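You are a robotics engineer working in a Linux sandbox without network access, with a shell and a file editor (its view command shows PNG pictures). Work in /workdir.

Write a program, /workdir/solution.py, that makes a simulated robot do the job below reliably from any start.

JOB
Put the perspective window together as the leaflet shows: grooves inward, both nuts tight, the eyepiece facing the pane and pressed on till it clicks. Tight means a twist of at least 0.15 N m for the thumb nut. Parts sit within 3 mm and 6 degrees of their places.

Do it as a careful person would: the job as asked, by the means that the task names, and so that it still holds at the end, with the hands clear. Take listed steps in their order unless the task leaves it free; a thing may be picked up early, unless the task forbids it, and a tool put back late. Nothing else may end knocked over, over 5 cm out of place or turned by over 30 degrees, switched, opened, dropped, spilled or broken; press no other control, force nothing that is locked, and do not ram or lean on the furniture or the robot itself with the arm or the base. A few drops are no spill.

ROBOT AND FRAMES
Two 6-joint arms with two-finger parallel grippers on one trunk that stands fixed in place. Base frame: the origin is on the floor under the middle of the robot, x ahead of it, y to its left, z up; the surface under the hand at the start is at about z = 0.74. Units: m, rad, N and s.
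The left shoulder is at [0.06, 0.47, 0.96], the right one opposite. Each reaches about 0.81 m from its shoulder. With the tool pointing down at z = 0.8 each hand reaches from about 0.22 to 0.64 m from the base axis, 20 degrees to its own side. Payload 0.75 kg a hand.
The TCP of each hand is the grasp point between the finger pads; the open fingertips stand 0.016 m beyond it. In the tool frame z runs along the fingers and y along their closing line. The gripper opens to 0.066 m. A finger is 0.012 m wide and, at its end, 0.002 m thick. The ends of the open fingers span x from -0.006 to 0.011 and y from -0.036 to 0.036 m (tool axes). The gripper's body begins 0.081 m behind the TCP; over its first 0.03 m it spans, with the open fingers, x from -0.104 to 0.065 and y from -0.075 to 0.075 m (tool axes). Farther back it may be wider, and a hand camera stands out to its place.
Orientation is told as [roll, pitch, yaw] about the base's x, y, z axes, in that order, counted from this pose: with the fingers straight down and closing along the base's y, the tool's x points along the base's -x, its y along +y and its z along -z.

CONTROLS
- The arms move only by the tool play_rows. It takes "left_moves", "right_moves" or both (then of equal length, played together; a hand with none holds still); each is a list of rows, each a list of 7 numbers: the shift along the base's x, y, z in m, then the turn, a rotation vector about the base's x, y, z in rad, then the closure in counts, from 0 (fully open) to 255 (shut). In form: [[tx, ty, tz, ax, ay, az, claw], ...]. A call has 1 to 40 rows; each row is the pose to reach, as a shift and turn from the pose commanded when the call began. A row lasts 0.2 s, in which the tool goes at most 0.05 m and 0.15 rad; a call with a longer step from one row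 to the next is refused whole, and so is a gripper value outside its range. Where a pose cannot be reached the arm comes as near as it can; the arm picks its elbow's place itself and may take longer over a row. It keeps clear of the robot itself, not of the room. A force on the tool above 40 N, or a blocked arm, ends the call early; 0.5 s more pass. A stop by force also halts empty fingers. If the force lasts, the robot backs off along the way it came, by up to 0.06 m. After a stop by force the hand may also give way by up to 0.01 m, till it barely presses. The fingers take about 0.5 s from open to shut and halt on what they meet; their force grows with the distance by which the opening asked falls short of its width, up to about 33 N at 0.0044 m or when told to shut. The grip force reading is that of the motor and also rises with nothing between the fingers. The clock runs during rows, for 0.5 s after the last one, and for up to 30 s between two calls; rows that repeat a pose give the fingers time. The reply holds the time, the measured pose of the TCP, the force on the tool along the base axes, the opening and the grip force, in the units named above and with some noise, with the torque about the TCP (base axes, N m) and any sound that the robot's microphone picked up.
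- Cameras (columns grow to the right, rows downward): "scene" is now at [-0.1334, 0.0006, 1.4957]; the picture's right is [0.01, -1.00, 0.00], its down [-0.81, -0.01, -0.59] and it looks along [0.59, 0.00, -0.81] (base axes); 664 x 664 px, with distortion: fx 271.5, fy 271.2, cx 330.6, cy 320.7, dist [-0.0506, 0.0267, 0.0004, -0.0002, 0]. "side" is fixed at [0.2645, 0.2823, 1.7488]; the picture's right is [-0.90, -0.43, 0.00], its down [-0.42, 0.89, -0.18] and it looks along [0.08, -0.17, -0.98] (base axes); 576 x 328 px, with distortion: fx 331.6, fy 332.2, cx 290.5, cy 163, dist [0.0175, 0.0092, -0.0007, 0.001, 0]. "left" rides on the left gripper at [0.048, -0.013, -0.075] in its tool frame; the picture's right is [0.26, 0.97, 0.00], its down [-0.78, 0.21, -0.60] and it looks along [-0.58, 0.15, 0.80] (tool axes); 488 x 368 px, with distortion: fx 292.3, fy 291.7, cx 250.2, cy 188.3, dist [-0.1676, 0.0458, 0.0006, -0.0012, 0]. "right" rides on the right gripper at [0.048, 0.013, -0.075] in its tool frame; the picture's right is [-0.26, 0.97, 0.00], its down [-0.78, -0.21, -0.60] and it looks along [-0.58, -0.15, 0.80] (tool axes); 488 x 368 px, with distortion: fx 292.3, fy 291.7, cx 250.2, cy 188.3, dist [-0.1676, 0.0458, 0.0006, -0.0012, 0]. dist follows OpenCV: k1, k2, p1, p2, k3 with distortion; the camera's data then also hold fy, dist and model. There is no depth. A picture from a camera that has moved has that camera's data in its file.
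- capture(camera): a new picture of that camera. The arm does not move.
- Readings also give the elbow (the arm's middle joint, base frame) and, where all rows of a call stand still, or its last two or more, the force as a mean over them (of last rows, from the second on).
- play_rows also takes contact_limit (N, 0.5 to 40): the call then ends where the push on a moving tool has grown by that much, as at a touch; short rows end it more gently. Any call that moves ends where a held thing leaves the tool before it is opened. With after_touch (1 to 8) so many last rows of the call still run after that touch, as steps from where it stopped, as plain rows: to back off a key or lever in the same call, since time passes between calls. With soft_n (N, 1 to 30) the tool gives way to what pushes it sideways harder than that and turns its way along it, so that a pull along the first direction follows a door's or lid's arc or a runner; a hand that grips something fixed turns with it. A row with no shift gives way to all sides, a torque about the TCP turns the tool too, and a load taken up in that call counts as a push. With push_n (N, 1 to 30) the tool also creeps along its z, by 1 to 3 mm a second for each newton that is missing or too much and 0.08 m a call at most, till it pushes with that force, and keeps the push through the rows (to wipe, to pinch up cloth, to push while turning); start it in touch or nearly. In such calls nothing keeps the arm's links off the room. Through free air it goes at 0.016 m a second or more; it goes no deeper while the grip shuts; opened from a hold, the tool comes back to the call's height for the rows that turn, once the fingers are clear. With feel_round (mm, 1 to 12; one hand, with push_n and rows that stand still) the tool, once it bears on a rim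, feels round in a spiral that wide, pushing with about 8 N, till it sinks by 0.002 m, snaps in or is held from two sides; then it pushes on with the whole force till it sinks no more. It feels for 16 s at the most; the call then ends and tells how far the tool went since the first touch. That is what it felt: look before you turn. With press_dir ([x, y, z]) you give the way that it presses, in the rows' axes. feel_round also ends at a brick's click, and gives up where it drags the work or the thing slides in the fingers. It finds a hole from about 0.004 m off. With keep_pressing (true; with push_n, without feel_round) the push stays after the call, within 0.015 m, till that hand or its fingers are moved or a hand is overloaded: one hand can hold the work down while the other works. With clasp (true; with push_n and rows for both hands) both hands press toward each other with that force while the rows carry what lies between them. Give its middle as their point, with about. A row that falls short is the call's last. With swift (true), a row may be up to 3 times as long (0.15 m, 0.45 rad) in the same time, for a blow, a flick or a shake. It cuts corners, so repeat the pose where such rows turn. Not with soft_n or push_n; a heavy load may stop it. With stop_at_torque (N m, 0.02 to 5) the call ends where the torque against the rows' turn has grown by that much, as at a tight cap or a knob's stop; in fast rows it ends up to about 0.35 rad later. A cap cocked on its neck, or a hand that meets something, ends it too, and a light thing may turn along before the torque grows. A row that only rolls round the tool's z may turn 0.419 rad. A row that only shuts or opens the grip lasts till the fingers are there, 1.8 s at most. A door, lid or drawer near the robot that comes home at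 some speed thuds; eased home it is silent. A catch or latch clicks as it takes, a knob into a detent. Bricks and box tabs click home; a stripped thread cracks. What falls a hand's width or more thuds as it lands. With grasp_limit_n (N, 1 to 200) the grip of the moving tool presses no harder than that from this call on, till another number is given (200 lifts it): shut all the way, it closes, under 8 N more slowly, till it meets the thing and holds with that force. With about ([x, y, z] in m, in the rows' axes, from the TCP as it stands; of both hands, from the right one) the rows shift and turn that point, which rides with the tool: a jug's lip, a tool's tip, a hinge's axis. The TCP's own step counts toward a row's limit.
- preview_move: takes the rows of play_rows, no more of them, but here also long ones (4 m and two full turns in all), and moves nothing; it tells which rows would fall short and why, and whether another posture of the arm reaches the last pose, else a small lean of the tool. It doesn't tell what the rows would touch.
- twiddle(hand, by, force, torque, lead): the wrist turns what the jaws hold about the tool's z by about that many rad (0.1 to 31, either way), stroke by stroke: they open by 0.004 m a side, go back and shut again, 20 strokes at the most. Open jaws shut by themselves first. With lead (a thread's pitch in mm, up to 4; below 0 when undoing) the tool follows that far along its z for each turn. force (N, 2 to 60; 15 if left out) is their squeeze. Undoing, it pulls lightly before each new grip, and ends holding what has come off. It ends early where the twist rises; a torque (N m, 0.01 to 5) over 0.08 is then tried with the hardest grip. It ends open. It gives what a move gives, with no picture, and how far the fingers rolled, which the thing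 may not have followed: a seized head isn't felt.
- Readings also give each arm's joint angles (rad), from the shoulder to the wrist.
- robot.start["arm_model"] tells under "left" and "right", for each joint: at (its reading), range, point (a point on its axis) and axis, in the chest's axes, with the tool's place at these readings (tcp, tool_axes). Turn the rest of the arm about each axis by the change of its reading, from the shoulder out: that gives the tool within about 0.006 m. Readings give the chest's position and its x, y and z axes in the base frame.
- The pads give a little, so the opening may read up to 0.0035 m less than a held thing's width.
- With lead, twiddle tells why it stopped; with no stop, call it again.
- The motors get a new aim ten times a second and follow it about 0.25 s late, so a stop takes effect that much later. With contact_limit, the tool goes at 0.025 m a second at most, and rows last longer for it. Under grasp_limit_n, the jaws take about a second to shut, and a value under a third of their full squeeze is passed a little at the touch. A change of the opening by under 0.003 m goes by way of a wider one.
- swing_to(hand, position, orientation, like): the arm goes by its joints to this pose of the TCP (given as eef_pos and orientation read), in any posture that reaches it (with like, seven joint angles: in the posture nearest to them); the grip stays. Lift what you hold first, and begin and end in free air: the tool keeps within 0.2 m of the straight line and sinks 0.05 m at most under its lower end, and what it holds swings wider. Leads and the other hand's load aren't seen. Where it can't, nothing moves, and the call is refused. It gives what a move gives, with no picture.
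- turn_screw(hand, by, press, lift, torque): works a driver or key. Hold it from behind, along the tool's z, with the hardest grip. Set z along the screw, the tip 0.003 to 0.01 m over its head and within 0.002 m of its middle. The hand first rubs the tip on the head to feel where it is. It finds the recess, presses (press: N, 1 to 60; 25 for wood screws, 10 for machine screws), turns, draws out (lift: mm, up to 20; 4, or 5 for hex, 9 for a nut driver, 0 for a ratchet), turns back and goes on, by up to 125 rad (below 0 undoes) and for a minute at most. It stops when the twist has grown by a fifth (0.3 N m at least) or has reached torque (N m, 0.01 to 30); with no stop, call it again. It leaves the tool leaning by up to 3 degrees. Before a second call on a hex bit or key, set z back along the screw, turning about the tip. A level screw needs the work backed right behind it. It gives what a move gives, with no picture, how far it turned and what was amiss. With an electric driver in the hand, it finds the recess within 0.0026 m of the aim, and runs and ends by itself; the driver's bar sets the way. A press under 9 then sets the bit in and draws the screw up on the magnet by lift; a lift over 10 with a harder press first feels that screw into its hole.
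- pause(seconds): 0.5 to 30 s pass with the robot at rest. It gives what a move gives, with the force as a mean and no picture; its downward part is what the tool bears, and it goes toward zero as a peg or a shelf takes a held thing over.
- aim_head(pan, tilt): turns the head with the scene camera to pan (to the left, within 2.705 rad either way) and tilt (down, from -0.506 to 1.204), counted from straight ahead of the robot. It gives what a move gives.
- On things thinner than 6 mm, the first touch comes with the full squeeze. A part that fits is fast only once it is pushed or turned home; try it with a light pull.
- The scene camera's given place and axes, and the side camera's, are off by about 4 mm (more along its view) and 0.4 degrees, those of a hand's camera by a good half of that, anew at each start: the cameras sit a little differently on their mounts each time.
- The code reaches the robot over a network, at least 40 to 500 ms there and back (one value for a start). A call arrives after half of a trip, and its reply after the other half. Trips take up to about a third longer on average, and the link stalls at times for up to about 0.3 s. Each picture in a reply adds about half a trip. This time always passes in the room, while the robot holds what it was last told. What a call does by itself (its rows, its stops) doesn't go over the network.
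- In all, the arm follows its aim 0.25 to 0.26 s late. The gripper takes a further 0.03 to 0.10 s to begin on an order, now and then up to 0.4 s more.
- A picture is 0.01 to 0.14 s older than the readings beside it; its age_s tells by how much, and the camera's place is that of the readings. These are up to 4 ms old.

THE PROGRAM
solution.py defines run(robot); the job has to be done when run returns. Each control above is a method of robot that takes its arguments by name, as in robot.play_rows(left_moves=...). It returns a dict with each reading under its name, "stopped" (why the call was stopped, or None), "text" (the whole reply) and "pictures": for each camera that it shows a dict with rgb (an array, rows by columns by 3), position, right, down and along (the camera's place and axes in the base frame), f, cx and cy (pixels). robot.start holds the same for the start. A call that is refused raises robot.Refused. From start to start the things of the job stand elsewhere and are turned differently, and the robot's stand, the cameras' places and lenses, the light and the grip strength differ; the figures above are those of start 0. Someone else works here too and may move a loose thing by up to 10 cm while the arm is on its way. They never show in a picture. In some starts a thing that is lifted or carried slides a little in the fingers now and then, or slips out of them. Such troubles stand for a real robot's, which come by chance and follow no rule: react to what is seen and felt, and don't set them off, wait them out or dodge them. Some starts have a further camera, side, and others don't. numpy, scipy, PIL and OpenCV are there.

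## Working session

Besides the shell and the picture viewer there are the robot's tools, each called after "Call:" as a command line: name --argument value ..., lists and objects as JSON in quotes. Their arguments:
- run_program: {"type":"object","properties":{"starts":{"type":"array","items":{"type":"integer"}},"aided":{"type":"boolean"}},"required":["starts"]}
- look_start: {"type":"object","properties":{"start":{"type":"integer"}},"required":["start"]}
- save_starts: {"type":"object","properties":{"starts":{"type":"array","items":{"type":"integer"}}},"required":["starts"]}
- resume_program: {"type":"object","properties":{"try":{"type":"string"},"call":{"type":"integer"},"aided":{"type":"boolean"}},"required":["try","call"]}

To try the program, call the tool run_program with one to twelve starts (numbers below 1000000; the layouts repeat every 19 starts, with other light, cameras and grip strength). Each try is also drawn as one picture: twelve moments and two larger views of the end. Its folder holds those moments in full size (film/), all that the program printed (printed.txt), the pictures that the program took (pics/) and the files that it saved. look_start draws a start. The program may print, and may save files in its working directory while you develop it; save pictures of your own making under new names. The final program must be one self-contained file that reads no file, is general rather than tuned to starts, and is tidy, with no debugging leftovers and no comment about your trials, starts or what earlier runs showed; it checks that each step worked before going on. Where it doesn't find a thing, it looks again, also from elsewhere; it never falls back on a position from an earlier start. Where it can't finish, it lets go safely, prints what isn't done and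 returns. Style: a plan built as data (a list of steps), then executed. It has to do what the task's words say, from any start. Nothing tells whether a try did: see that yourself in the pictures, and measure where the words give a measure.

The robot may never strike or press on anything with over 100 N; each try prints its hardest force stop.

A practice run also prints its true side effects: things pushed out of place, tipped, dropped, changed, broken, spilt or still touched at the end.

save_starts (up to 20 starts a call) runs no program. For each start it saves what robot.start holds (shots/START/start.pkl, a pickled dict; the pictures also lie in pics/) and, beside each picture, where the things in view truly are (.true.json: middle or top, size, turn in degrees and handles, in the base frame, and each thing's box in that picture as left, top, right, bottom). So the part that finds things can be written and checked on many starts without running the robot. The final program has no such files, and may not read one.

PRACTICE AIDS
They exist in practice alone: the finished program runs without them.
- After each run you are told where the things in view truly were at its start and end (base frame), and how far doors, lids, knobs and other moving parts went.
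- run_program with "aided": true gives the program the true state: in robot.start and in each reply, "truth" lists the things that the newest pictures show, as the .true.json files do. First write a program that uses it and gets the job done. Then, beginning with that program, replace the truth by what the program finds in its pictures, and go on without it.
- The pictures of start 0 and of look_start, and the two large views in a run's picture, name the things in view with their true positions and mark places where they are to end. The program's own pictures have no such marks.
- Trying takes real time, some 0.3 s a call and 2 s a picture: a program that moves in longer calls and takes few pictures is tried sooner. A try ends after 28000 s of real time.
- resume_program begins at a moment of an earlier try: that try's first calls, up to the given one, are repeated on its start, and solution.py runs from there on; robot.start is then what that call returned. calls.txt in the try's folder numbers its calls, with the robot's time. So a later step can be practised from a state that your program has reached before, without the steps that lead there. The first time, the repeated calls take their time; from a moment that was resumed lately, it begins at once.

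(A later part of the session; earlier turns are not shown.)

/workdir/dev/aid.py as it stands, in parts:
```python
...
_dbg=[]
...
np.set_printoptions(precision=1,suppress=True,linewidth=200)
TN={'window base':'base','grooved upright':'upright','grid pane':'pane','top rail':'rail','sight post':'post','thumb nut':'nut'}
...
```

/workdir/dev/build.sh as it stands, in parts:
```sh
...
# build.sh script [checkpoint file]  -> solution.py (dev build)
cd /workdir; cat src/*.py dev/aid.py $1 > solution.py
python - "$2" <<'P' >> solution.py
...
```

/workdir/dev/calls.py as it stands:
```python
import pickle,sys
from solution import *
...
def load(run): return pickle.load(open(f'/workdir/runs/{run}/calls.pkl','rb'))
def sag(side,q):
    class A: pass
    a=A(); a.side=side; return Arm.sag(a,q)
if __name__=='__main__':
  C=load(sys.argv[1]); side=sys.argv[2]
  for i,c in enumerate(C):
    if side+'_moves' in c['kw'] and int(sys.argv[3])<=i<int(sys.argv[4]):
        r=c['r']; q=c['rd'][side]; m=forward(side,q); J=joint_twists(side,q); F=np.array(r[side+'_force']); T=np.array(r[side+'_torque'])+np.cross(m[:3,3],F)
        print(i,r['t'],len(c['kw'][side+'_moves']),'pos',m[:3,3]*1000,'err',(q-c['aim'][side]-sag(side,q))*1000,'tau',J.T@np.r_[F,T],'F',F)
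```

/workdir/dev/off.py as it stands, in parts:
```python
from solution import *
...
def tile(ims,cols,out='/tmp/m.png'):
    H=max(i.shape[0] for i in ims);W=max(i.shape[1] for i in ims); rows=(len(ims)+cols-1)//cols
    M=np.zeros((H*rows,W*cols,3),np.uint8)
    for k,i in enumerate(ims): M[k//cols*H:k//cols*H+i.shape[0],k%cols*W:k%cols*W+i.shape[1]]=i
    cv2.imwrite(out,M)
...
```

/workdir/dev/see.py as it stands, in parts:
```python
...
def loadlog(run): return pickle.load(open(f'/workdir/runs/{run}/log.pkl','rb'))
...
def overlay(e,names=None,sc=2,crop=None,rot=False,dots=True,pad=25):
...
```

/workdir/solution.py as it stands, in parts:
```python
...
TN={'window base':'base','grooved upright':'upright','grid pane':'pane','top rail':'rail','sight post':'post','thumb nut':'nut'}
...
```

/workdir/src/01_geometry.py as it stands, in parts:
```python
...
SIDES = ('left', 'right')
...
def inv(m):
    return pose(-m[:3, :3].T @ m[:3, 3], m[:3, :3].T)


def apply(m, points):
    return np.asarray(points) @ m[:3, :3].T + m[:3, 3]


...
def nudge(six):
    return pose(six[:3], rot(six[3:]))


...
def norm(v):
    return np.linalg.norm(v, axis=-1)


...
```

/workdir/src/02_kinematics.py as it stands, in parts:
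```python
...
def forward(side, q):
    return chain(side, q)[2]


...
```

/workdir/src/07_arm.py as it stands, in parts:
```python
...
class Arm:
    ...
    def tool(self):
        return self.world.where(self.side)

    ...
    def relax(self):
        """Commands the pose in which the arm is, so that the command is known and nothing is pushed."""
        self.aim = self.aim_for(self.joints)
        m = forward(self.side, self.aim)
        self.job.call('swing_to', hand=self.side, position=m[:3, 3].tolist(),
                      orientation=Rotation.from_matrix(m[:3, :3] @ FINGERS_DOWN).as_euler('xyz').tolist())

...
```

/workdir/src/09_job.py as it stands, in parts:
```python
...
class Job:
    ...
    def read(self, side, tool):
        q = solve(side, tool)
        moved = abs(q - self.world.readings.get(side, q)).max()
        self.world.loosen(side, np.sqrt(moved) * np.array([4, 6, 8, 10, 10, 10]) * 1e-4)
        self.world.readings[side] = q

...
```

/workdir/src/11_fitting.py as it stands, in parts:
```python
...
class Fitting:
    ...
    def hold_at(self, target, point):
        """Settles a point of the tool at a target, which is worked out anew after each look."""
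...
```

Call:
run_program --starts '[7,25,15,44]' --aided true

```text
start 7: the program ran to its end; ended at 952 s after 396 calls; force stops 0; side effects: none; picture: runs/029_start7/film.png
truly, at the start (base frame, m): window base middle [0.447, 0.043, 0.751], turned 48.0 degrees; grooved upright middle [0.401, 0.422, 0.825], turned -169.0 degrees; grooved upright middle [0.412, 0.369, 0.825], turned -169.0 degrees; grid pane middle [0.511, -0.237, 0.805], turned -85.0 degrees; top rail middle [0.343, -0.322, 0.759], turned -72.0 degrees; sight post middle [0.292, 0.041, 0.769], turned 129.0 degrees; thumb nut middle [0.501, 0.227, 0.747], turned -86.0 degrees; thumb nut middle [0.546, 0.304, 0.747], turned -70.0 degrees; eyepiece middle [0.615, 0.102, 0.76], turned 125.0 degrees; upright holder middle [0.412, 0.369, 0.751], turned -79.0 degrees; rail rest middle [0.343, -0.322, 0.747], turned -72.0 degrees; pane holder middle [0.511, -0.237, 0.753], turned -85.0 degrees; leaflet middle [0.783, 0.124, 0.873], turned -84.0 degrees
truly, at the end (base frame, m): window base middle [0.472, 0.049, 0.751], turned 35.0 degrees; grooved upright middle [0.383, 0.044, 0.825], turned 33.0 degrees; grooved upright middle [0.507, 0.132, 0.826], turned -147.0 degrees; grid pane middle [0.445, 0.088, 0.821], turned -145.0 degrees; top rail middle [0.445, 0.089, 0.887], turned 35.0 degrees; sight post middle [0.292, 0.041, 0.769], turned 129.0 degrees; thumb nut middle [0.38, 0.043, 0.899], turned -21.0 degrees; thumb nut middle [0.509, 0.134, 0.899], turned -155.0 degrees; eyepiece middle [0.615, 0.102, 0.76], turned 125.0 degrees; upright holder middle [0.411, 0.368, 0.751], turned -78.0 degrees; rail rest middle [0.343, -0.322, 0.747], turned -72.0 degrees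; pane holder middle [0.509, -0.237, 0.753], turned -84.0 degrees
     at [ 0.4  0.1 18.1] [-1.4  0.7 -2.5] 
     at [ 1.7  0.3 16.8] [  1.1 -11.2  -0.5] 
rail:0.79/0 base:0.57/0 [ 1.2  0.2 16.2] [  2.5 -13.2   0.3] [0.4 0.3 0.2 3.7 2.  2.1]
   ends [ 1.1  0.2 17.2  1.2  0.2 15.2]
     at [0.7 0.1 1.3] [-1.3  1.2 -2.9] 
     at [ 1.2 -0.4  0.6] [-2.1 -0.9 -2.5] 
     at [ 0.6 -0.8  2. ] [2.1 3.3 7.4] 
   sits rail:0.57/1 base:0.66/0 [ 0.3 -0.1  0.3  4.6  4.5  6.4]
** put the rail in its place True base [445.  45.] 46 est [-2.6  7.  19.8] rail [-0.6  0.1  0. ] 0 real 671 cpu 91
== checkpoint 6 call 216 t 510.5
carry nut 1 left 0.07 [-0.  0. -1.]
   MOVED nut 1 [-6.1  4.2 -3.5 -5.1 -8.1 -0.1] 0.75 0.89
nut 1:0.69/2 base:0.88/0 [ 5.  -5.8 17.9] [-8.9 -4.   1.1] [ 0.3  0.3  0.3  6.4  7.2 69.2]
nut 1:0.73/1 base:0.89/0 [-1.1 -1.4 13.8] [-2.2  7.9  1. ] [ 0.3  0.3  0.3  6.3  6.9 69.2]
nut 1:0.71/0 base:0.89/0 [ 1.6 -0.1 15.8] [ 3.6 -5.1 -0.4] [ 0.3  0.3  0.2  6.1  6.7 69.2]
     at [ 0.2 -0.4  9.2] [-4.7 -0.1 -1.3] 
     at [-0.3 -0.   8. ] [-2.9  2.5  1.7] 
     first [-2.   0.3  5.7]
   [685.5] play_rows {} stopped: stopped in row 8 (left hand): the held thing left the tool; the commanded pose is now the measured one | 
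     strokes 6 [-3.1 -2.3 21.8]
   [705.3] play_rows {'stop_at_torque': 0.25} stopped: stopped in row 18 (left hand): the torque grew by the amount asked; the commanded pose is now the measured one | 
   sits nut 1:0.81/1 base:0.87/0 [-0.3 -0.2  0.3  5.1  7.3  0. ]
** put the first nut in its place True base [445.  45.] 46 est [-2.3  7.2 17. ] first nut [-0.1 -0.7  0. ] -56 real 879 cpu 104
== checkpoint 7 call 298 t 710.5
carry nut 2 left 0.05 [-0.  0. -1.]
   MOVED nut 2 [-7.4 -0.1 -4.  -0.3  8.4  0.2] 0.84 0.95
nut 2:0.74/0 base:0.77/1 [ 7.8 -0.5 17.6] [  3.6 -24.    4.3] [ 0.4  0.3  0.3  6.8  8.3 69.3]
nut 2:0.85/2 base:0.77/1 [ 0.1 -0.7 11.9] [-2.3  0.8 -1.5] [ 0.4  0.3  0.3  6.3  8.5 69.3]
nut 2:0.76/1 base:0.79/0 [-1.3 -1.6 14.8] [-0.5  1.2  0.2] [ 0.3  0.3  0.3  6.1  8.  69.3]
     at [-0.2  1.1 10.2] [3.5 4.  0.5] 
     at [0.7 0.6 8.8] [-2.3 -1.6 -1.7] 
     first [-1.4  0.2  5.8]
   [898.7] play_rows {} stopped: stopped in row 13 (left hand): the held thing left the tool; the commanded pose is now the measured one | 
     strokes 6 [ 8.4  8.4 22.5]
put the second nut in its place: the nut is not on its stud
put the second nut in its place: the base is not recognised
** put the second nut in its place False base [472.  49.] 35 est [-28.6  18.3 207.7] first nut [ 0.2 -0.1  0. ] -56 real 1167 cpu 119

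start 25: the program ran to its end; ended at 621 s after 276 calls; force stops 0; side effects: pw nut1 is still touched; picture: runs/029_start25/film.png
truly, at the start (base frame, m): window base middle [0.4, -0.013, 0.751], turned 96.0 degrees; grooved upright middle [0.426, 0.348, 0.825], turned -173.0 degrees; grooved upright middle [0.432, 0.293, 0.825], turned -173.0 degrees; grid pane middle [0.447, -0.311, 0.805], turned -101.0 degrees; top rail middle [0.304, -0.343, 0.759], turned -113.0 degrees; sight post middle [0.627, 0.153, 0.769], turned -174.0 degrees; thumb nut middle [0.495, 0.161, 0.747], turned 35.0 degrees; thumb nut middle [0.27, 0.072, 0.747], turned 73.0 degrees; eyepiece middle [0.549, -0.05, 0.76], turned 53.0 degrees; upright holder middle [0.432, 0.293, 0.751], turned -83.0 degrees; rail rest middle [0.304, -0.343, 0.747], turned -113.0 degrees; pane holder middle [0.447, -0.311, 0.753], turned -101.0 degrees
truly, at the end (base frame, m): window base middle [0.394, -0.009, 0.751], turned 86.0 degrees; grooved upright middle [0.347, 0.069, 0.826], turned -94.0 degrees; grooved upright middle [0.338, -0.083, 0.826], turned 86.0 degrees; grid pane middle [0.343, -0.007, 0.822], turned -93.0 degrees; top rail middle [0.338, -0.008, 0.888], turned -93.0 degrees; sight post middle [0.627, 0.153, 0.769], turned -174.0 degrees; thumb nut middle [0.495, 0.161, 0.747], turned 35.0 degrees; thumb nut middle [0.334, -0.087, 0.899], turned -151.0 degrees; eyepiece middle [0.549, -0.05, 0.76], turned 53.0 degrees; upright holder middle [0.431, 0.293, 0.751], turned -83.0 degrees; pane holder middle [0.446, -0.311, 0.753], turned -101.0 degrees; rail rest middle [0.304, -0.343, 0.747], turned -113.0 degrees; leaflet middle [0.732, -0.103, 0.873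], turned -99.0 degrees
22.5] [  1.4 -54.7  -2.4] [0.3 0.4 0.2 3.3 2.3 3.4]
     at [  3.2  -1.2 118.3] [ -0.9 -63.3  -1.1] 
     at [ -3.5  -1.4 114.6] [  2.3 -55.    1.7] 
pane:0.80/0 base:0.94/0 [ -2.    0.5 114. ] [  1.  -61.5  -2.6] [0.3 0.4 0.3 3.2 2.4 3.3]
     at [ -3.9  -0.4 105.2] [ -0.1 -55.6   4.3] 
pane:0.79/0 base:0.77/0 [ -3.5   0.3 104.9] [  0.7 -54.8   2.7] [0.3 0.4 0.3 3.1 2.4 3.4]
   ends [ -3.8   0.7 113.2  -3.5   0.3 104.5]
     at [ -1.    0.6 105.7] [ 1.3  4.5 -4. ] 
pane:0.82/0 base:0.86/0 [ -0.4   0.7 105.8] [ 1.4  5.3 -2.9] [0.3 0.4 0.3 3.  2.5 3.4]
   ends [ -0.4   0.3 105.   -0.4   0.7 105.8]
     at [0.4 0.4 0.4] [-1.6  0.1  2.2] 
     at [ 1.1 -0.4 -0.4] [-0.1 -7.7  3.7] 
     at [-0.  -0.6  1.8] [ 1.3  1.1 -0.5] 
   sits pane:0.73/0 base:0.65/0 [ 0.2 -0.1  0.2  0.6  1.7 -1.3]
** put the pane in its place True base [401.  -8.] 93 est [ 1.1 -2.4 -2.5] pane [ 1.5 -1.   0. ] -180 real 435 cpu 66
== checkpoint 5 call 156 t 339.8
carry rail right 0.09 [-0.  0. -1.]
rail:0.82/1 base:0.62/0 [-0.2 -1.3 24.2] [-3.5 -3.8 -0.4] [0.3 0.3 0.3 6.5 2.9 2.1]
     at [-0.   0.5 21.8] [1.1 1.8 1.6] 
     at [ 0.3  1.6 19.2] [ 6.2  3.7 -0. ] 
     at [ 1.   0.4 14.4] [-4.3 -7.8 -3.4] 
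rail:0.75/1 base:0.61/0 [ 0.4 -0.2 13.8] [-5.7 -8.  -5. ] [0.4 0.2 0.3 6.  3.2 2.3]
   ends [ 0.4 -0.6 14.4  0.4  0.2 13.1]
     at [-0.7 -0.2  3. ] [-0.6  7.4  4.7] 
     at [-0.1  0.5  0.2] [ 2.2  4.5 -1.1] 
     at [-0.8  1.1  0.4] [ 1.  -1.4 -1.5] 
   sits rail:0.75/2 base:0.65/0 [-0.2  0.6  0.7 18.2  7.3  1. ]
** put the rail in its place True base [401.  -8.] 93 est [ 1.1 -2.5 -4. ] rail [ 1.5 -1.   0. ] -180 real 525 cpu 77
== checkpoint 6 call 189 t 407.7
carry nut 1 right 0.38 [-0.  0. -1.]
put the first nut in its place: no free way for the right arm
nut 1:0.77/1 base:0.80/0 [-0.8  0.6 38.1] [-2.4  9.6 -6.4] [ 0.3  0.4  0.4  7.1  8.2 68.7]
nut 1:0.74/0 base:0.79/0 [ 0.2  1.4 13.5] [-2.1  0.8  0.8] [ 0.3  0.4  0.4  7.6  8.8 68.8]
nut 1:0.76/0 base:0.79/0 [-0.2  1.1 13.8] [-3.6  3.1  0.6] [ 0.3  0.4  0.4  7.5  8.7 68.8]
     at [-0.1  0.6 11.7] [ 0.1 -2.3  2. ] 
     at [-0.6  0.4  6.1] [1.  2.1 2.3] 
     first [-1.  -0.4  5.3]
   [585.9] play_rows {} stopped: stopped in row 8 (right hand): the held thing left the tool; the commanded pose is now the measured one | 
     strokes 6 [ 1.8 -3.3 22.7]
put the first nut in its place: the nut is not on its stud
** put the first nut in its place False base [394.  -9.] 86 est [  2.7  -9.1 122.9] rail [-2.9  7.9  0. ] -179 real 792 cpu 97

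start 15: the program ran to its end; ended at 117 s after 48 calls; force stops 0; side effects: pw base is still touched; picture: runs/029_start15/film.png
truly, at the start (base frame, m): window base middle [0.485, -0.069, 0.751], turned 36.0 degrees; grooved upright middle [0.417, 0.356, 0.825], turned 171.0 degrees; grooved upright middle [0.409, 0.301, 0.825], turned 171.0 degrees; grid pane middle [0.471, -0.338, 0.805], turned -56.0 degrees; top rail middle [0.344, -0.302, 0.759], turned -89.0 degrees; sight post middle [0.293, 0.262, 0.769], turned -50.0 degrees; thumb nut middle [0.511, 0.464, 0.747], turned 104.0 degrees; thumb nut middle [0.326, 0.114, 0.747], turned -117.0 degrees; eyepiece middle [0.292, -0.116, 0.76], turned 173.0 degrees; rail rest middle [0.344, -0.302, 0.747], turned -89.0 degrees; upright holder middle [0.409, 0.301, 0.751], turned -99.0 degrees; pane holder middle [0.471, -0.338, 0.753], turned -56.0 degrees
truly, at the end (base frame, m): window base middle [0.407, 0.065, 0.751], turned 40.0 degrees; grooved upright middle [0.417, 0.356, 0.825], turned 171.0 degrees; grooved upright middle [0.409, 0.301, 0.825], turned 171.0 degrees; grid pane middle [0.471, -0.338, 0.805], turned -56.0 degrees; top rail middle [0.344, -0.302, 0.759], turned -89.0 degrees; sight post middle [0.293, 0.262, 0.769], turned -50.0 degrees; thumb nut middle [0.511, 0.464, 0.747], turned 104.0 degrees; thumb nut middle [0.302, 0.153, 0.747], turned -124.0 degrees; eyepiece middle [0.292, -0.116, 0.76], turned 173.0 degrees; upright holder middle [0.409, 0.301, 0.751], turned -99.0 degrees; rail rest middle [0.344, -0.302, 0.747], turned -89.0 degrees; pane holder middle [0.471, -0.338, 0.753], turned -56.0 degrees; leaflet middle [0.778, 0.033, 0.873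], turned -100.0 degrees
== checkpoint 0 call 2 t 2.2
** find the parts True base [485. -69.] 36 est [-4.2 -0.4 -2.9] real 48 cpu 12
== checkpoint 1 call 14 t 35.5
stand inf 2.1112194094498444 [400.  -0.] 45.0
move nut 1 left [300. 150.] 0.0756560682387692 0.05180115031265903
   [107.0] play_rows {'clasp': True, 'push_n': 5} stopped: None | 
   felt [483.2 -72.7] 34 [-27.5 107.  184.8] [765.8 750.7]
   [110.9] play_rows {'clasp': True, 'push_n': 5} stopped: None | 
   felt [423.1 -14.7] 42 [-7.5 26.4 58.3] [766.  751.7]
   [113.0] play_rows {'clasp': True, 'push_n': 5} stopped: None | 
   felt [405.4  -2.8] 47 [ -1.6   5.9 -38.3] [766.  752.6]
   [114.5] play_rows {'clasp': True, 'push_n': 5} stopped: None | 
set the base within reach: it found no way there; nothing moved
set the base within reach: it found no way there; nothing moved
** set the base within reach False base [407.  65.] 40 est [-46.2 -46.1 157.7] real 136 cpu 25

start 44: the program ran to its end; ended at 503 s after 222 calls; force stops 0; side effects: pw nut1 is still touched; picture: runs/029_start44/film.png
truly, at the start (base frame, m): window base middle [0.4, -0.013, 0.751], turned 96.0 degrees; grooved upright middle [0.426, 0.348, 0.825], turned -173.0 degrees; grooved upright middle [0.432, 0.293, 0.825], turned -173.0 degrees; grid pane middle [0.447, -0.311, 0.805], turned -101.0 degrees; top rail middle [0.304, -0.343, 0.759], turned -112.0 degrees; sight post middle [0.627, 0.153, 0.769], turned -174.0 degrees; thumb nut middle [0.495, 0.161, 0.747], turned 35.0 degrees; thumb nut middle [0.27, 0.072, 0.747], turned 73.0 degrees; eyepiece middle [0.549, -0.05, 0.76], turned 53.0 degrees; upright holder middle [0.432, 0.293, 0.751], turned -83.0 degrees; rail rest middle [0.304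, -0.343, 0.747], turned -112.0 degrees; pane holder middle [0.447, -0.311, 0.753], turned -101.0 degrees
truly, at the end (base frame, m): window base middle [0.398, -0.011, 0.751], turned 93.0 degrees; grooved upright middle [0.345, 0.063, 0.825], turned -87.0 degrees; grooved upright middle [0.354, -0.089, 0.825], turned 94.0 degrees; grid pane middle [0.349, -0.013, 0.821], turned -87.0 degrees; top rail middle [0.35, -0.013, 0.887], turned -87.0 degrees; sight post middle [0.627, 0.153, 0.769], turned -174.0 degrees; thumb nut middle [0.495, 0.161, 0.747], turned 35.0 degrees; thumb nut middle [0.296, -0.417, 1.067], turned 35.0 degrees; eyepiece middle [0.549, -0.05, 0.76], turned 53.0 degrees; rail rest middle [0.304, -0.343, 0.747], turned -112.0 degrees; upright holder middle [0.432, 0.293, 0.751], turned -83.0 degrees; pane holder middle [0.447, -0.311, 0.753], turned -102.0 degrees
.4  -10. ] 
     at [-2.4  2.2  6. ] [0.2 1.9 2.3] 
upright 2:0.83/1 base:0.77/0 [-0.4 -0.4  5.8] [-7.3 -0.5 13.2] [0.2 0.2 0.2 2.2 1.7 3.8]
   ends [-0.3 -0.3  5.8 -0.3 -0.3  5.8]
     at [-0.1 -0.   0.2] [-0.3  1.7  2.8] 
     at [ 0.4 -0.2  0.1] [ 0.8 -4.3  2.7] 
     at [ 0.3 -0.3  0.2] [ 0.7  1.7 -2.2] 
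   sits upright 2:0.78/1 base:0.80/0 [ -0.1   0.1  -0.2  -7.3 -10.7  -3.9]
** put the second upright in its place True base [398. -11.] 93 est [ 1.6 -1.9 13.3] second upright [ 0.3 -1.1  0. ] 0 real 344 cpu 50
== checkpoint 4 call 126 t 284.3
carry pane right 0.05 [-0.1  0.  -1. ]
pane:0.78/0 base:0.88/0 [ -2.7   0.1 122.6] [-1.8 55.   2.6] [0.3 0.4 0.3 3.5 2.4 3.6]
     at [ -3.2  -0.  119. ] [-1.8 62.2  0. ] 
     at [  4.3   1.5 114.2] [-0.3 49.8  3. ] 
pane:0.78/0 base:0.90/0 [  1.7   0.5 114.2] [ 1.  57.7 -1. ] [0.3 0.4 0.3 3.2 2.4 3.3]
     at [  1.4  -0.2 106.7] [ 0.5 65.6 -0.1] 
pane:0.74/0 base:0.82/0 [  1.1   0.2 106.7] [ 2.6 61.7  1.2] [0.3 0.4 0.3 3.  2.5 3.3]
   ends [  1.1   0.3 106.3   1.4   0.1 116. ]
     at [  1.4  -1.2 104.7] [-10.7  -2.6   2.7] 
pane:0.76/0 base:0.82/0 [  0.3  -0.7 104.9] [-9.7 -5.6  2.5] [0.3 0.4 0.3 3.  2.5 3.3]
   ends [  0.3  -0.7 104.9   0.3  -1.1 104. ]
     at [-0.6 -0.8 -0. ] [-2.7  1.8  6.9] 
     at [-0.5 -1.6 -0.1] [-3.8  2.2 -2. ] 
     at [-0.5 -1.1  0.2] [ 3.   0.1 -2.8] 
   sits pane:0.60/0 base:0.54/0 [-0.1 -0.2 -0.7 -0.2 -1.9 -2. ]
** put the pane in its place True base [398. -11.] 93 est [ 2.  -1.6 13.5] pane [0.6 1.  0. ] -180 real 477 cpu 64
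== checkpoint 5 call 168 t 377.9
carry rail right 0.08 [ 0.  0. -1.]
rail:0.67/2 base:0.50/0 [-0.3  0.2 24.4] [0.3 0.3 0.1] [0.3 0.2 0.3 6.  2.8 2.1]
     at [-1.3  0.4 18.6] [ 3.8  2.4 -0.7] 
     at [-0.1 -0.5 15. ] [ 6.   6.3 -0.8] 
rail:0.76/1 base:0.50/0 [ 0.2 -0.5 14.8] [4.9 7.4 0.9] [0.4 0.2 0.3 5.6 3.1 2.3]
   ends [ 0.2 -0.4 14.2  0.2 -0.5 15.4]
     at [ 1.1 -0.9  5. ] [-2.3 -5.6  0.4] 
     at [ 0.8 -1.   0.1] [-5.   0.5  0.6] 
     at [ 1.5 -0.1  0.6] [2.1 2.2 0.2] 
   sits rail:0.46/0 base:0.58/0 [-0.  -0.2 -0.3 -0.9 -6.3 -3.2]
** put the rail in its place True base [398. -11.] 93 est [ 1.8 -1.5 11.1] rail [0.5 0.  0. ] -180 real 578 cpu 79
== checkpoint 6 call 200 t 449.7
carry nut 1 right 0.4 [-0. -0. -1.]
put the first nut in its place: no free way for the right arm
put the first nut in its place: the base is not recognised
** put the first nut in its place False base [398. -11.] 93 est [ 2.5 -1.7 16.2] rail [0.5 0.  0. ] -180 real 642 cpu 91
```

```bash
cd /workdir
python - <<'P'
from dev.ed import *
sub('dev/aid.py',"import pickle\n","""import pickle,builtins
_dbg=[]
def print(*a):
    if not _dbg: _dbg.append(open('debug.txt','w'))
    builtins.print(*a,file=_dbg[0],flush=True)
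    s=' '.join(map(str,a))
    if s.startswith(('put the','find the','set the','take the','not done','The persp','check the')) or s.startswith('**') and ' False' in s: builtins.print(s[:150])
""")
s=open('dev/aid.py').read()
P
grep -n "^print\|print(" dev/see.py dev/calls.py | head -3; sed -i 's/^from solution import \*/from solution import *\nfrom builtins import print/' dev/see.py dev/calls.py dev/off.py
python - <<'P'
from dev.calls import *
np.set_printoptions(precision=1,suppress=True,linewidth=200)
for run,side,a,b in (('029_start7','left',800,915),('029_start25','right',555,600)):
  C=load(run); print(run)
  for i,c in enumerate(C):
    r=c['r']
    if a<r['t']<b and side+'_moves' in c['kw']:
        rows=np.array(c['kw'][side+'_moves'])
        print(i,r['t'],len(rows),'claw',int(rows[-1,6]),np.array(r[side+'_eef_pos'])*1000,'j6',round(c['rd'][side][5],2),'w',r[side+'_width'],r[side+'_gripper_force'],'Tz',r[side+'_torque'][2],(r['stopped'] or '')[:20])
P
```

```text
dev/see.py:19:        for i,e in enumerate(L): print(i,e['t'],e['cam'],' '.join(f"{n}:{f['fit']:.2f}/{f['surprise']:.0f}" for n,f in e['res'].items() if f['count']>25))
dev/calls.py:12:        print(i,r['t'],len(c['kw'][side+'_moves']),'pos',m[:3,3]*1000,'err',(q-c['aim'][side]-sag(side,q))*1000,'tau',J.T@np.r_[F,T],'F',F)
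029_start7
241 802.5 15 claw 255 [463.2 127.6 917.4] j6 2.74 w 0.0228 32.8 Tz 0.09 
242 804.1 3 claw 115 [463.2 127.3 916.7] j6 2.75 w 0.036 0.0 Tz 0.04 
243 807.8 15 claw 115 [463.1 128.1 916.3] j6 -2.75 w 0.036 0.0 Tz -0.06 
244 810.3 9 claw 115 [463.5 126.7 916.1] j6 -2.76 w 0.036 0.1 Tz -0.04 
245 812.9 9 claw 115 [462.5 125.  912.8] j6 -2.76 w 0.036 0.0 Tz -0.07 
246 815.0 3 claw 255 [461.8 125.9 912.5] j6 -2.76 w 0.0245 5.1 Tz -0.01 
247 818.8 15 claw 255 [462.2 126.  913.3] j6 2.74 w 0.0245 5.5 Tz 0.09 
248 820.3 3 claw 115 [462.6 125.4 913.6] j6 2.74 w 0.0365 0.0 Tz 0.11 
249 824.0 15 claw 115 [462.  124.3 914.9] j6 -2.74 w 0.0365 0.0 Tz -0.12 
250 826.5 9 claw 115 [461.9 124.9 913.5] j6 -2.74 w 0.0365 0.0 Tz 0.0 
251 828.9 3 claw 255 [461.5 126.4 913.4] j6 -2.74 w 0.0242 4.8 Tz -0.03 
252 832.6 15 claw 255 [463.  127.1 913.7] j6 2.74 w 0.0235 3.6 Tz 0.08 
253 833.9 3 claw 115 [462.5 127.4 913.8] j6 2.75 w 0.0365 0.0 Tz 0.11 
254 837.6 15 claw 115 [462.7 126.5 915.7] j6 -2.74 w 0.0365 0.2 Tz -0.09 
255 840.2 9 claw 115 [462.4 126.7 911.9] j6 -2.75 w 0.0365 0.0 Tz -0.06 
256 842.3 3 claw 255 [462.3 126.6 912.1] j6 -2.75 w 0.0247 3.3 Tz -0.07 
257 846.1 15 claw 255 [461.7 126.7 912.7] j6 2.75 w 0.0247 3.7 Tz 0.11 
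258 847.6 3 claw 115 [461.7 126.4 913. ] j6 2.75 w 0.0367 0.1 Tz -0.03 
259 851.4 15 claw 115 [462.4 125.8 915. ] j6 -2.74 w 0.0367 0.1 Tz -0.14 
260 853.9 3 claw 255 [462.4 126.3 914.2] j6 -2.75 w 0.0238 7.0 Tz -0.03 
261 857.6 15 claw 255 [462.5 126.9 914.2] j6 2.75 w 0.0235 5.4 Tz 0.11 
262 859.1 3 claw 115 [463.9 125.8 914.3] j6 2.75 w 0.0365 0.1 Tz -0.04 
263 862.9 15 claw 115 [463.4 125.2 915.4] j6 -2.74 w 0.0365 0.0 Tz -0.11 
264 865.4 9 claw 115 [461.7 126.7 910.7] j6 -2.74 w 0.0365 0.0 Tz -0.04 
265 868.0 9 claw 115 [463.7 124.6 918.9] j6 -2.74 w 0.0365 0.2 Tz 0.06 
266 870.6 3 claw 255 [463.8 124.6 918.9] j6 -2.74 w 0.024 6.9 Tz 0.05 
267 874.4 15 claw 255 [465.4 124.9 918.3] j6 2.74 w 0.024 6.8 Tz 0.11 
268 875.9 3 claw 115 [464.3 125.9 916.6] j6 2.75 w 0.036 0.0 Tz -0.04 
269 879.7 15 claw 115 [463.9 125.  916.1] j6 -2.74 w 0.036 0.1 Tz -0.08 
270 882.2 9 claw 115 [462.  126.4 911.6] j6 -2.74 w 0.036 0.1 Tz -0.06 
271 884.3 3 claw 255 [462.7 126.4 911.9] j6 -2.74 w 0.0247 4.1 Tz -0.01 
272 888.0 15 claw 255 [463.2 126.  912.1] j6 2.74 w 0.0235 5.3 Tz 0.1 
273 889.4 3 claw 115 [462.  126.7 911.9] j6 2.75 w 0.0365 0.0 Tz 0.11 
274 893.1 15 claw 115 [463.4 125.8 913.6] j6 -2.74 w 0.0365 0.1 Tz -0.07 
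275 895.4 3 claw 255 [463.6 125.3 914.3] j6 -2.75 w 0.024 7.8 Tz 0.03 
276 898.7 15 claw 255 [470.9 134.2 913.7] j6 1.66 w 0.0161 4.1 Tz -0.04 stopped in row 13 (l
278 901.2 3 claw 115 [471.7 134.4 913.9] j6 1.66 w 0.0367 0.0 Tz 0.11 
279 904.5 13 claw 115 [465.2 127.6 915.2] j6 -2.74 w 0.0365 0.0 Tz -0.15 
280 907.0 9 claw 115 [463.2 126.7 912.7] j6 -2.74 w 0.0367 0.0 Tz 0.05 
281 908.6 3 claw 255 [463.9 126.3 911.8] j6 -2.74 w 0.0 26.0 Tz -0.02 
282 910.5 6 claw 255 [458.4 130.6 893.6] j6 -2.74 w 0.0 25.6 Tz 0.0 
029_start25
172 556.1 3 claw 115 [355.6 -93.6 914.8] j6 2.75 w 0.0367 0.0 Tz 0.11 
173 559.8 15 claw 115 [355.7 -92.9 915.3] j6 -2.74 w 0.0367 0.3 Tz -0.14 
174 562.0 3 claw 255 [355.7 -92.8 915.4] j6 -2.75 w 0.0245 6.0 Tz -0.01 
175 565.7 15 claw 255 [356.1 -93.2 915.3] j6 2.75 w 0.0241 5.7 Tz 0.14 
176 567.1 3 claw 115 [356.  -93.1 915.4] j6 2.75 w 0.0364 0.1 Tz 0.16 
177 570.7 15 claw 115 [355.9 -92.7 915.6] j6 -2.74 w 0.0364 0.0 Tz -0.1 
178 573.0 3 claw 255 [356.2 -92.6 915.7] j6 -2.75 w 0.0238 6.0 Tz -0.01 
179 576.6 15 claw 255 [356.  -93.5 915.6] j6 2.74 w 0.0238 6.1 Tz 0.18 
180 578.1 3 claw 115 [356.1 -93.1 915.7] j6 2.74 w 0.0356 0.0 Tz 0.12 
181 581.7 15 claw 115 [355.  -93.4 916. ] j6 -2.74 w 0.0356 0.0 Tz -0.13 
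182 583.7 3 claw 255 [355.6 -93.7 916. ] j6 -2.75 w 0.0245 3.9 Tz -0.12 
183 585.9 15 claw 255 [357.6 -96.1 915.7] j6 -0.51 w 0.0173 1.8 Tz -0.17 stopped in row 8 (ri
185 588.6 3 claw 115 [357.5 -96.1 915.9] j6 -0.52 w 0.036 0.0 Tz 0.13 
186 590.7 7 claw 115 [359.1 -95.3 916.5] j6 -2.74 w 0.036 0.4 Tz -0.18 
187 593.1 9 claw 115 [358.4 -94.1 916.9] j6 -2.73 w 0.036 0.2 Tz -0.12 
188 595.6 9 claw 115 [358.  -93.5 916.7] j6 -2.73 w 0.036 0.1 Tz -0.01 
189 597.0 3 claw 255 [355.2 -90.9 917.2] j6 -2.73 w 0.0 22.6 Tz -0.02 
190 598.9 6 claw 255 [355.  -91.1 914.4] j6 -2.73 w 0.0 23.3 Tz 0.05 
```

```bash
cd /workdir && python - <<'P'
from dev.see import *
from dev.calls import load
np.set_printoptions(precision=2,suppress=True,linewidth=200)
C=load('029_start15')
for i,c in enumerate(C):
    r=c['r']
    if r['t']>84: print(i,r['t'],c['c'],{k:len(v) for k,v in c['kw'].items() if 'moves' in k},'L',np.array(r['left_eef_pos'])*1000,c['rd']['left'],'aim',c['aim']['left'],'R',np.array(r['right_eef_pos'])*1000, 'short' in r['text'])
L=loadlog('029_start15'); print([ (i,e['t'],e['cam']) for i,e in enumerate(L)][-4:]); print(L[-1]['before']['x'][:12])
ims=[overlay(L[i],sc=1.2,rot=True) for i in (-2,-1)]
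import glob
ims.append(cv2.imread(sorted(glob.glob('runs/029_start15/film/*'))[-2])[150:450,150:520]); ims[-1]=cv2.resize(ims[-1],None,fx=1.5,fy=1.5)
tile(ims,3)
P
```

```text
20 86.2 play_rows {'left_moves': 23} L [431.6   6.9 821.7] [-0.82  0.8   1.18 -0.31  0.88  0.89] aim [-0.81  0.78  1.16 -0.31  0.88  0.89] R [ 304.4 -414.  1081.6] False
21 91.5 play_rows {'right_moves': 20} L [432.    6.6 822.1] [-0.82  0.8   1.17 -0.31  0.88  0.89] aim [-0.81  0.78  1.16 -0.31  0.88  0.89] R [ 534.1 -146.4  821.2] False
22 94.2 play_rows {'left_moves': 7} L [436.6   2.3 785.1] [-0.81  0.88  1.16 -0.34  0.8   0.92] aim [-0.81  0.88  1.16 -0.34  0.79  0.93] R [ 534.2 -146.2  821.5] False
23 96.7 play_rows {'left_moves': 9} L [438.6   1.  785.1] [-0.81  0.88  1.17 -0.34  0.79  0.92] aim [-0.81  0.88  1.16 -0.34  0.79  0.92] R [ 534.2 -146.   821.7] False
24 99.2 play_rows {'left_moves': 9} L [438.6   0.9 785.1] [-0.81  0.88  1.17 -0.34  0.79  0.92] aim [-0.82  0.88  1.16 -0.34  0.79  0.92] R [ 534.1 -145.7  821.8] False
25 101.3 play_rows {'right_moves': 7} L [438.6   0.9 785.1] [-0.81  0.88  1.17 -0.34  0.79  0.92] aim [-0.82  0.88  1.16 -0.34  0.79  0.92] R [ 532.4 -143.   773. ] False
26 103.8 play_rows {'right_moves': 9} L [438.6   0.9 785.1] [-0.81  0.88  1.17 -0.34  0.79  0.92] aim [-0.82  0.88  1.16 -0.34  0.79  0.92] R [ 532.4 -143.7  769.8] False
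27 105.1 play_rows {'left_moves': 3, 'right_moves': 3} L [440.8  -1.6 785.2] [-0.81  0.89  1.14 -0.33  0.81  0.91] aim [-0.82  0.88  1.16 -0.34  0.79  0.92] R [ 530.9 -142.5  769.9] False
28 107.0 play_rows {'left_moves': 6, 'right_moves': 6} L [446.2  -7.3 785.4] [-0.81  0.92  1.08 -0.32  0.84  0.9 ] aim [-0.82  0.88  1.16 -0.34  0.79  0.92] R [ 526.5 -135.5  770.1] False
29 110.9 play_rows {'left_moves': 16, 'right_moves': 16} L [391.7  32.3 785. ] [-0.83  0.72  1.49 -0.41  0.65  1.04] aim [-0.82  0.88  1.16 -0.34  0.79  0.92] R [461.1 -57.3 770.9] False
30 113.0 play_rows {'left_moves': 7, 'right_moves': 7} L [372.9  38.2 784.9] [-0.85  0.68  1.57 -0.43  0.62  1.08] aim [-0.82  0.88  1.16 -0.34  0.79  0.92] R [444.6 -39.2 771.7] False
31 114.5 play_rows {'left_moves': 4, 'right_moves': 4} L [369.4  38.2 784.8] [-0.86  0.67  1.57 -0.43  0.62  1.08] aim [-0.82  0.88  1.16 -0.34  0.79  0.92] R [439.8 -33.8 772.6] False
32 116.0 play_rows {'left_moves': 4, 'right_moves': 4} L [356.9  48.6 784.7] [-0.86  0.63  1.67 -0.47  0.56  1.13] aim [-0.82  0.88  1.16 -0.34  0.79  0.92] R [427.1 -23.6 772.6] False
[(7, 65.7, 'left'), (8, 70.3, 'left'), (9, 86.2, 'left'), (10, 91.5, 'right')]
[-0.01  0.01 -0.01  0.04  0.03 -0.07  0.01  0.    0.   -0.03  0.02 -0.03]
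```

View /tmp/m.png

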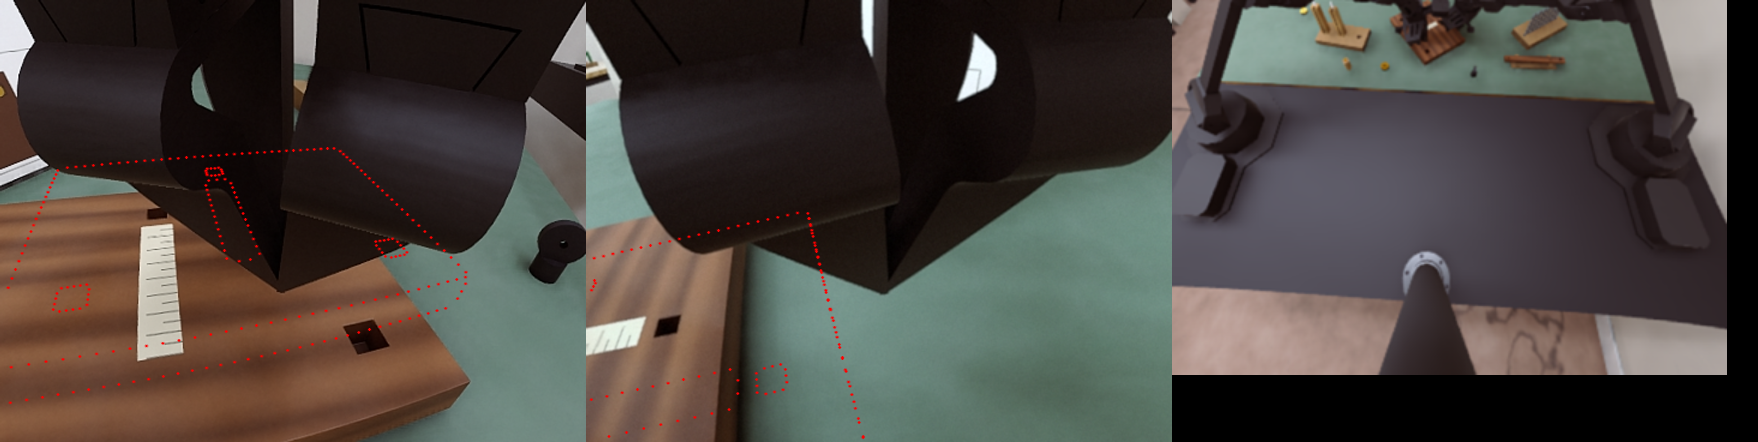

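```bash
cd /workdir && cat > dev/slides.py <<'P'
from dev.see import *
import sys
np.set_printoptions(precision=0,suppress=True,linewidth=200)
CZ={'upright':.0775,'pane':.0595,'rail':.005,'nut':.007,'post':.029,'eyepiece':.02}
for run in sys.argv[1:]:
    L=loadlog(run); out=[]; last=None
    for i,e in enumerate(L):
        s=e['before']; names=list(s['th']); held=[(n,p,a) for n,(p,a,*_) in s['th'].items() if p in SIDES]
        if not held: last=None
        for n,p,a in held:
            if e.get('truth'):
                k=6+names.index(n); kind=n.rstrip(' 12'); tool=forward(p,s['rd'][p]+s['x'][6*SIDES.index(p):][:6])
                m=tool@a@nudge(s['x'][6*k:6*k+6])
                c=[t for t in e['truth'] if TN.get(t['name'],t['name'])==kind]
                if not c: continue
                t=min(c,key=lambda t:norm(np.array(t['centre'])-m[:3,3]))
                d=apply(inv(tool),t['centre'])*1000; d0=apply(inv(tool),apply(m,(0,0,CZ[kind])))*1000
                if norm(d-d0)>45: continue
                if last is None or last[0]!=n: out.append([n,d,[]]); 
                out[-1][2].append(round(float(d[2]-out[-1][1][2]))); last=(n,d)
    print(run,'; '.join(f"{n} {z[-1]}"+(f"{z}" if max(map(abs,z))>3 else '') for n,d,z in out))
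P
python dev/slides.py 029_start7 029_start25 029_start44 029_start15; python - <<'P'
from dev.see import *
L=loadlog('029_start7'); ims=[]
for i,e in enumerate(L):
    s=e['before']
    if any(s['th'][n][0] in SIDES for n in('nut 1','nut 2')):
        n='nut 1' if s['th']['nut 1'][0] in SIDES else 'nut 2'
        if n in e['res'] and len(ims)<10:
            print(i,e['cam'],round(e['res'][n]['fit'],2),e['res'][n]['count'],np.round(e['res'][n]['pose'][:3,3]*1000,1))
            im=overlay(e,[n],sc=4,crop=n,rot=True,pad=14); ims.append(cv2.resize(im,None,fx=300/im.shape[1],fy=300/im.shape[1]))
tile(ims,5)
P
python - <<'P'
import pickle
print([k for k in pickle.load(open('/workdir/runs/029_start7/calls.pkl','rb'))[3]['r']])
P
```

```text
029_start7 upright 2 0; upright 1 -1; pane 4[0, 5, 4, 4, 4, 4, 4, 4, 4, 5, 4, 4, 4, 4, 5, 4, 4]; rail -1; nut 1 1; nut 2 -1
029_start25 upright 1 1; upright 2 -1; pane 1; rail 0; nut 1 -1
029_start44 upright 1 0; upright 2 2; pane 1; rail 0; nut 1 0
029_start15 nut 1 -1
67 left 0.77 66 [  0. -18. 104.]
68 left 0.89 66 [ -0.  -17.7 103.7]
69 right 0.89 58 [  1.9 -46.4 267.4]
70 left 0.8 64 [  0.  -17.8 103.5]
71 right 0.69 59 [ -0.8 -72.1 258.4]
72 left 0.83 63 [  0.  -17.7 103.5]
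73 right 0.77 57 [ -0.3 -75.4 268.9]
74 left 0.82 64 [  0.1 -17.7 103.4]
75 right 0.76 59 [ -2.9 -74.4 268. ]
79 left 0.71 62 [  0.  -17.2 103.6]
['stopped', 'text', 't', 'left_eef_pos', 'left_orientation', 'left_force', 'left_torque', 'left_width', 'left_gripper_force', 'left_joint angles', 'left_elbow', 'right_eef_pos', 'right_orientation', 'right_force', 'right_torque', 'right_width', 'right_gripper_force', 'right_joint angles', 'right_elbow', "right joints allow a turn about the tool's z of", 'chest position', 'chest axes', 'head pan, tilt']
```

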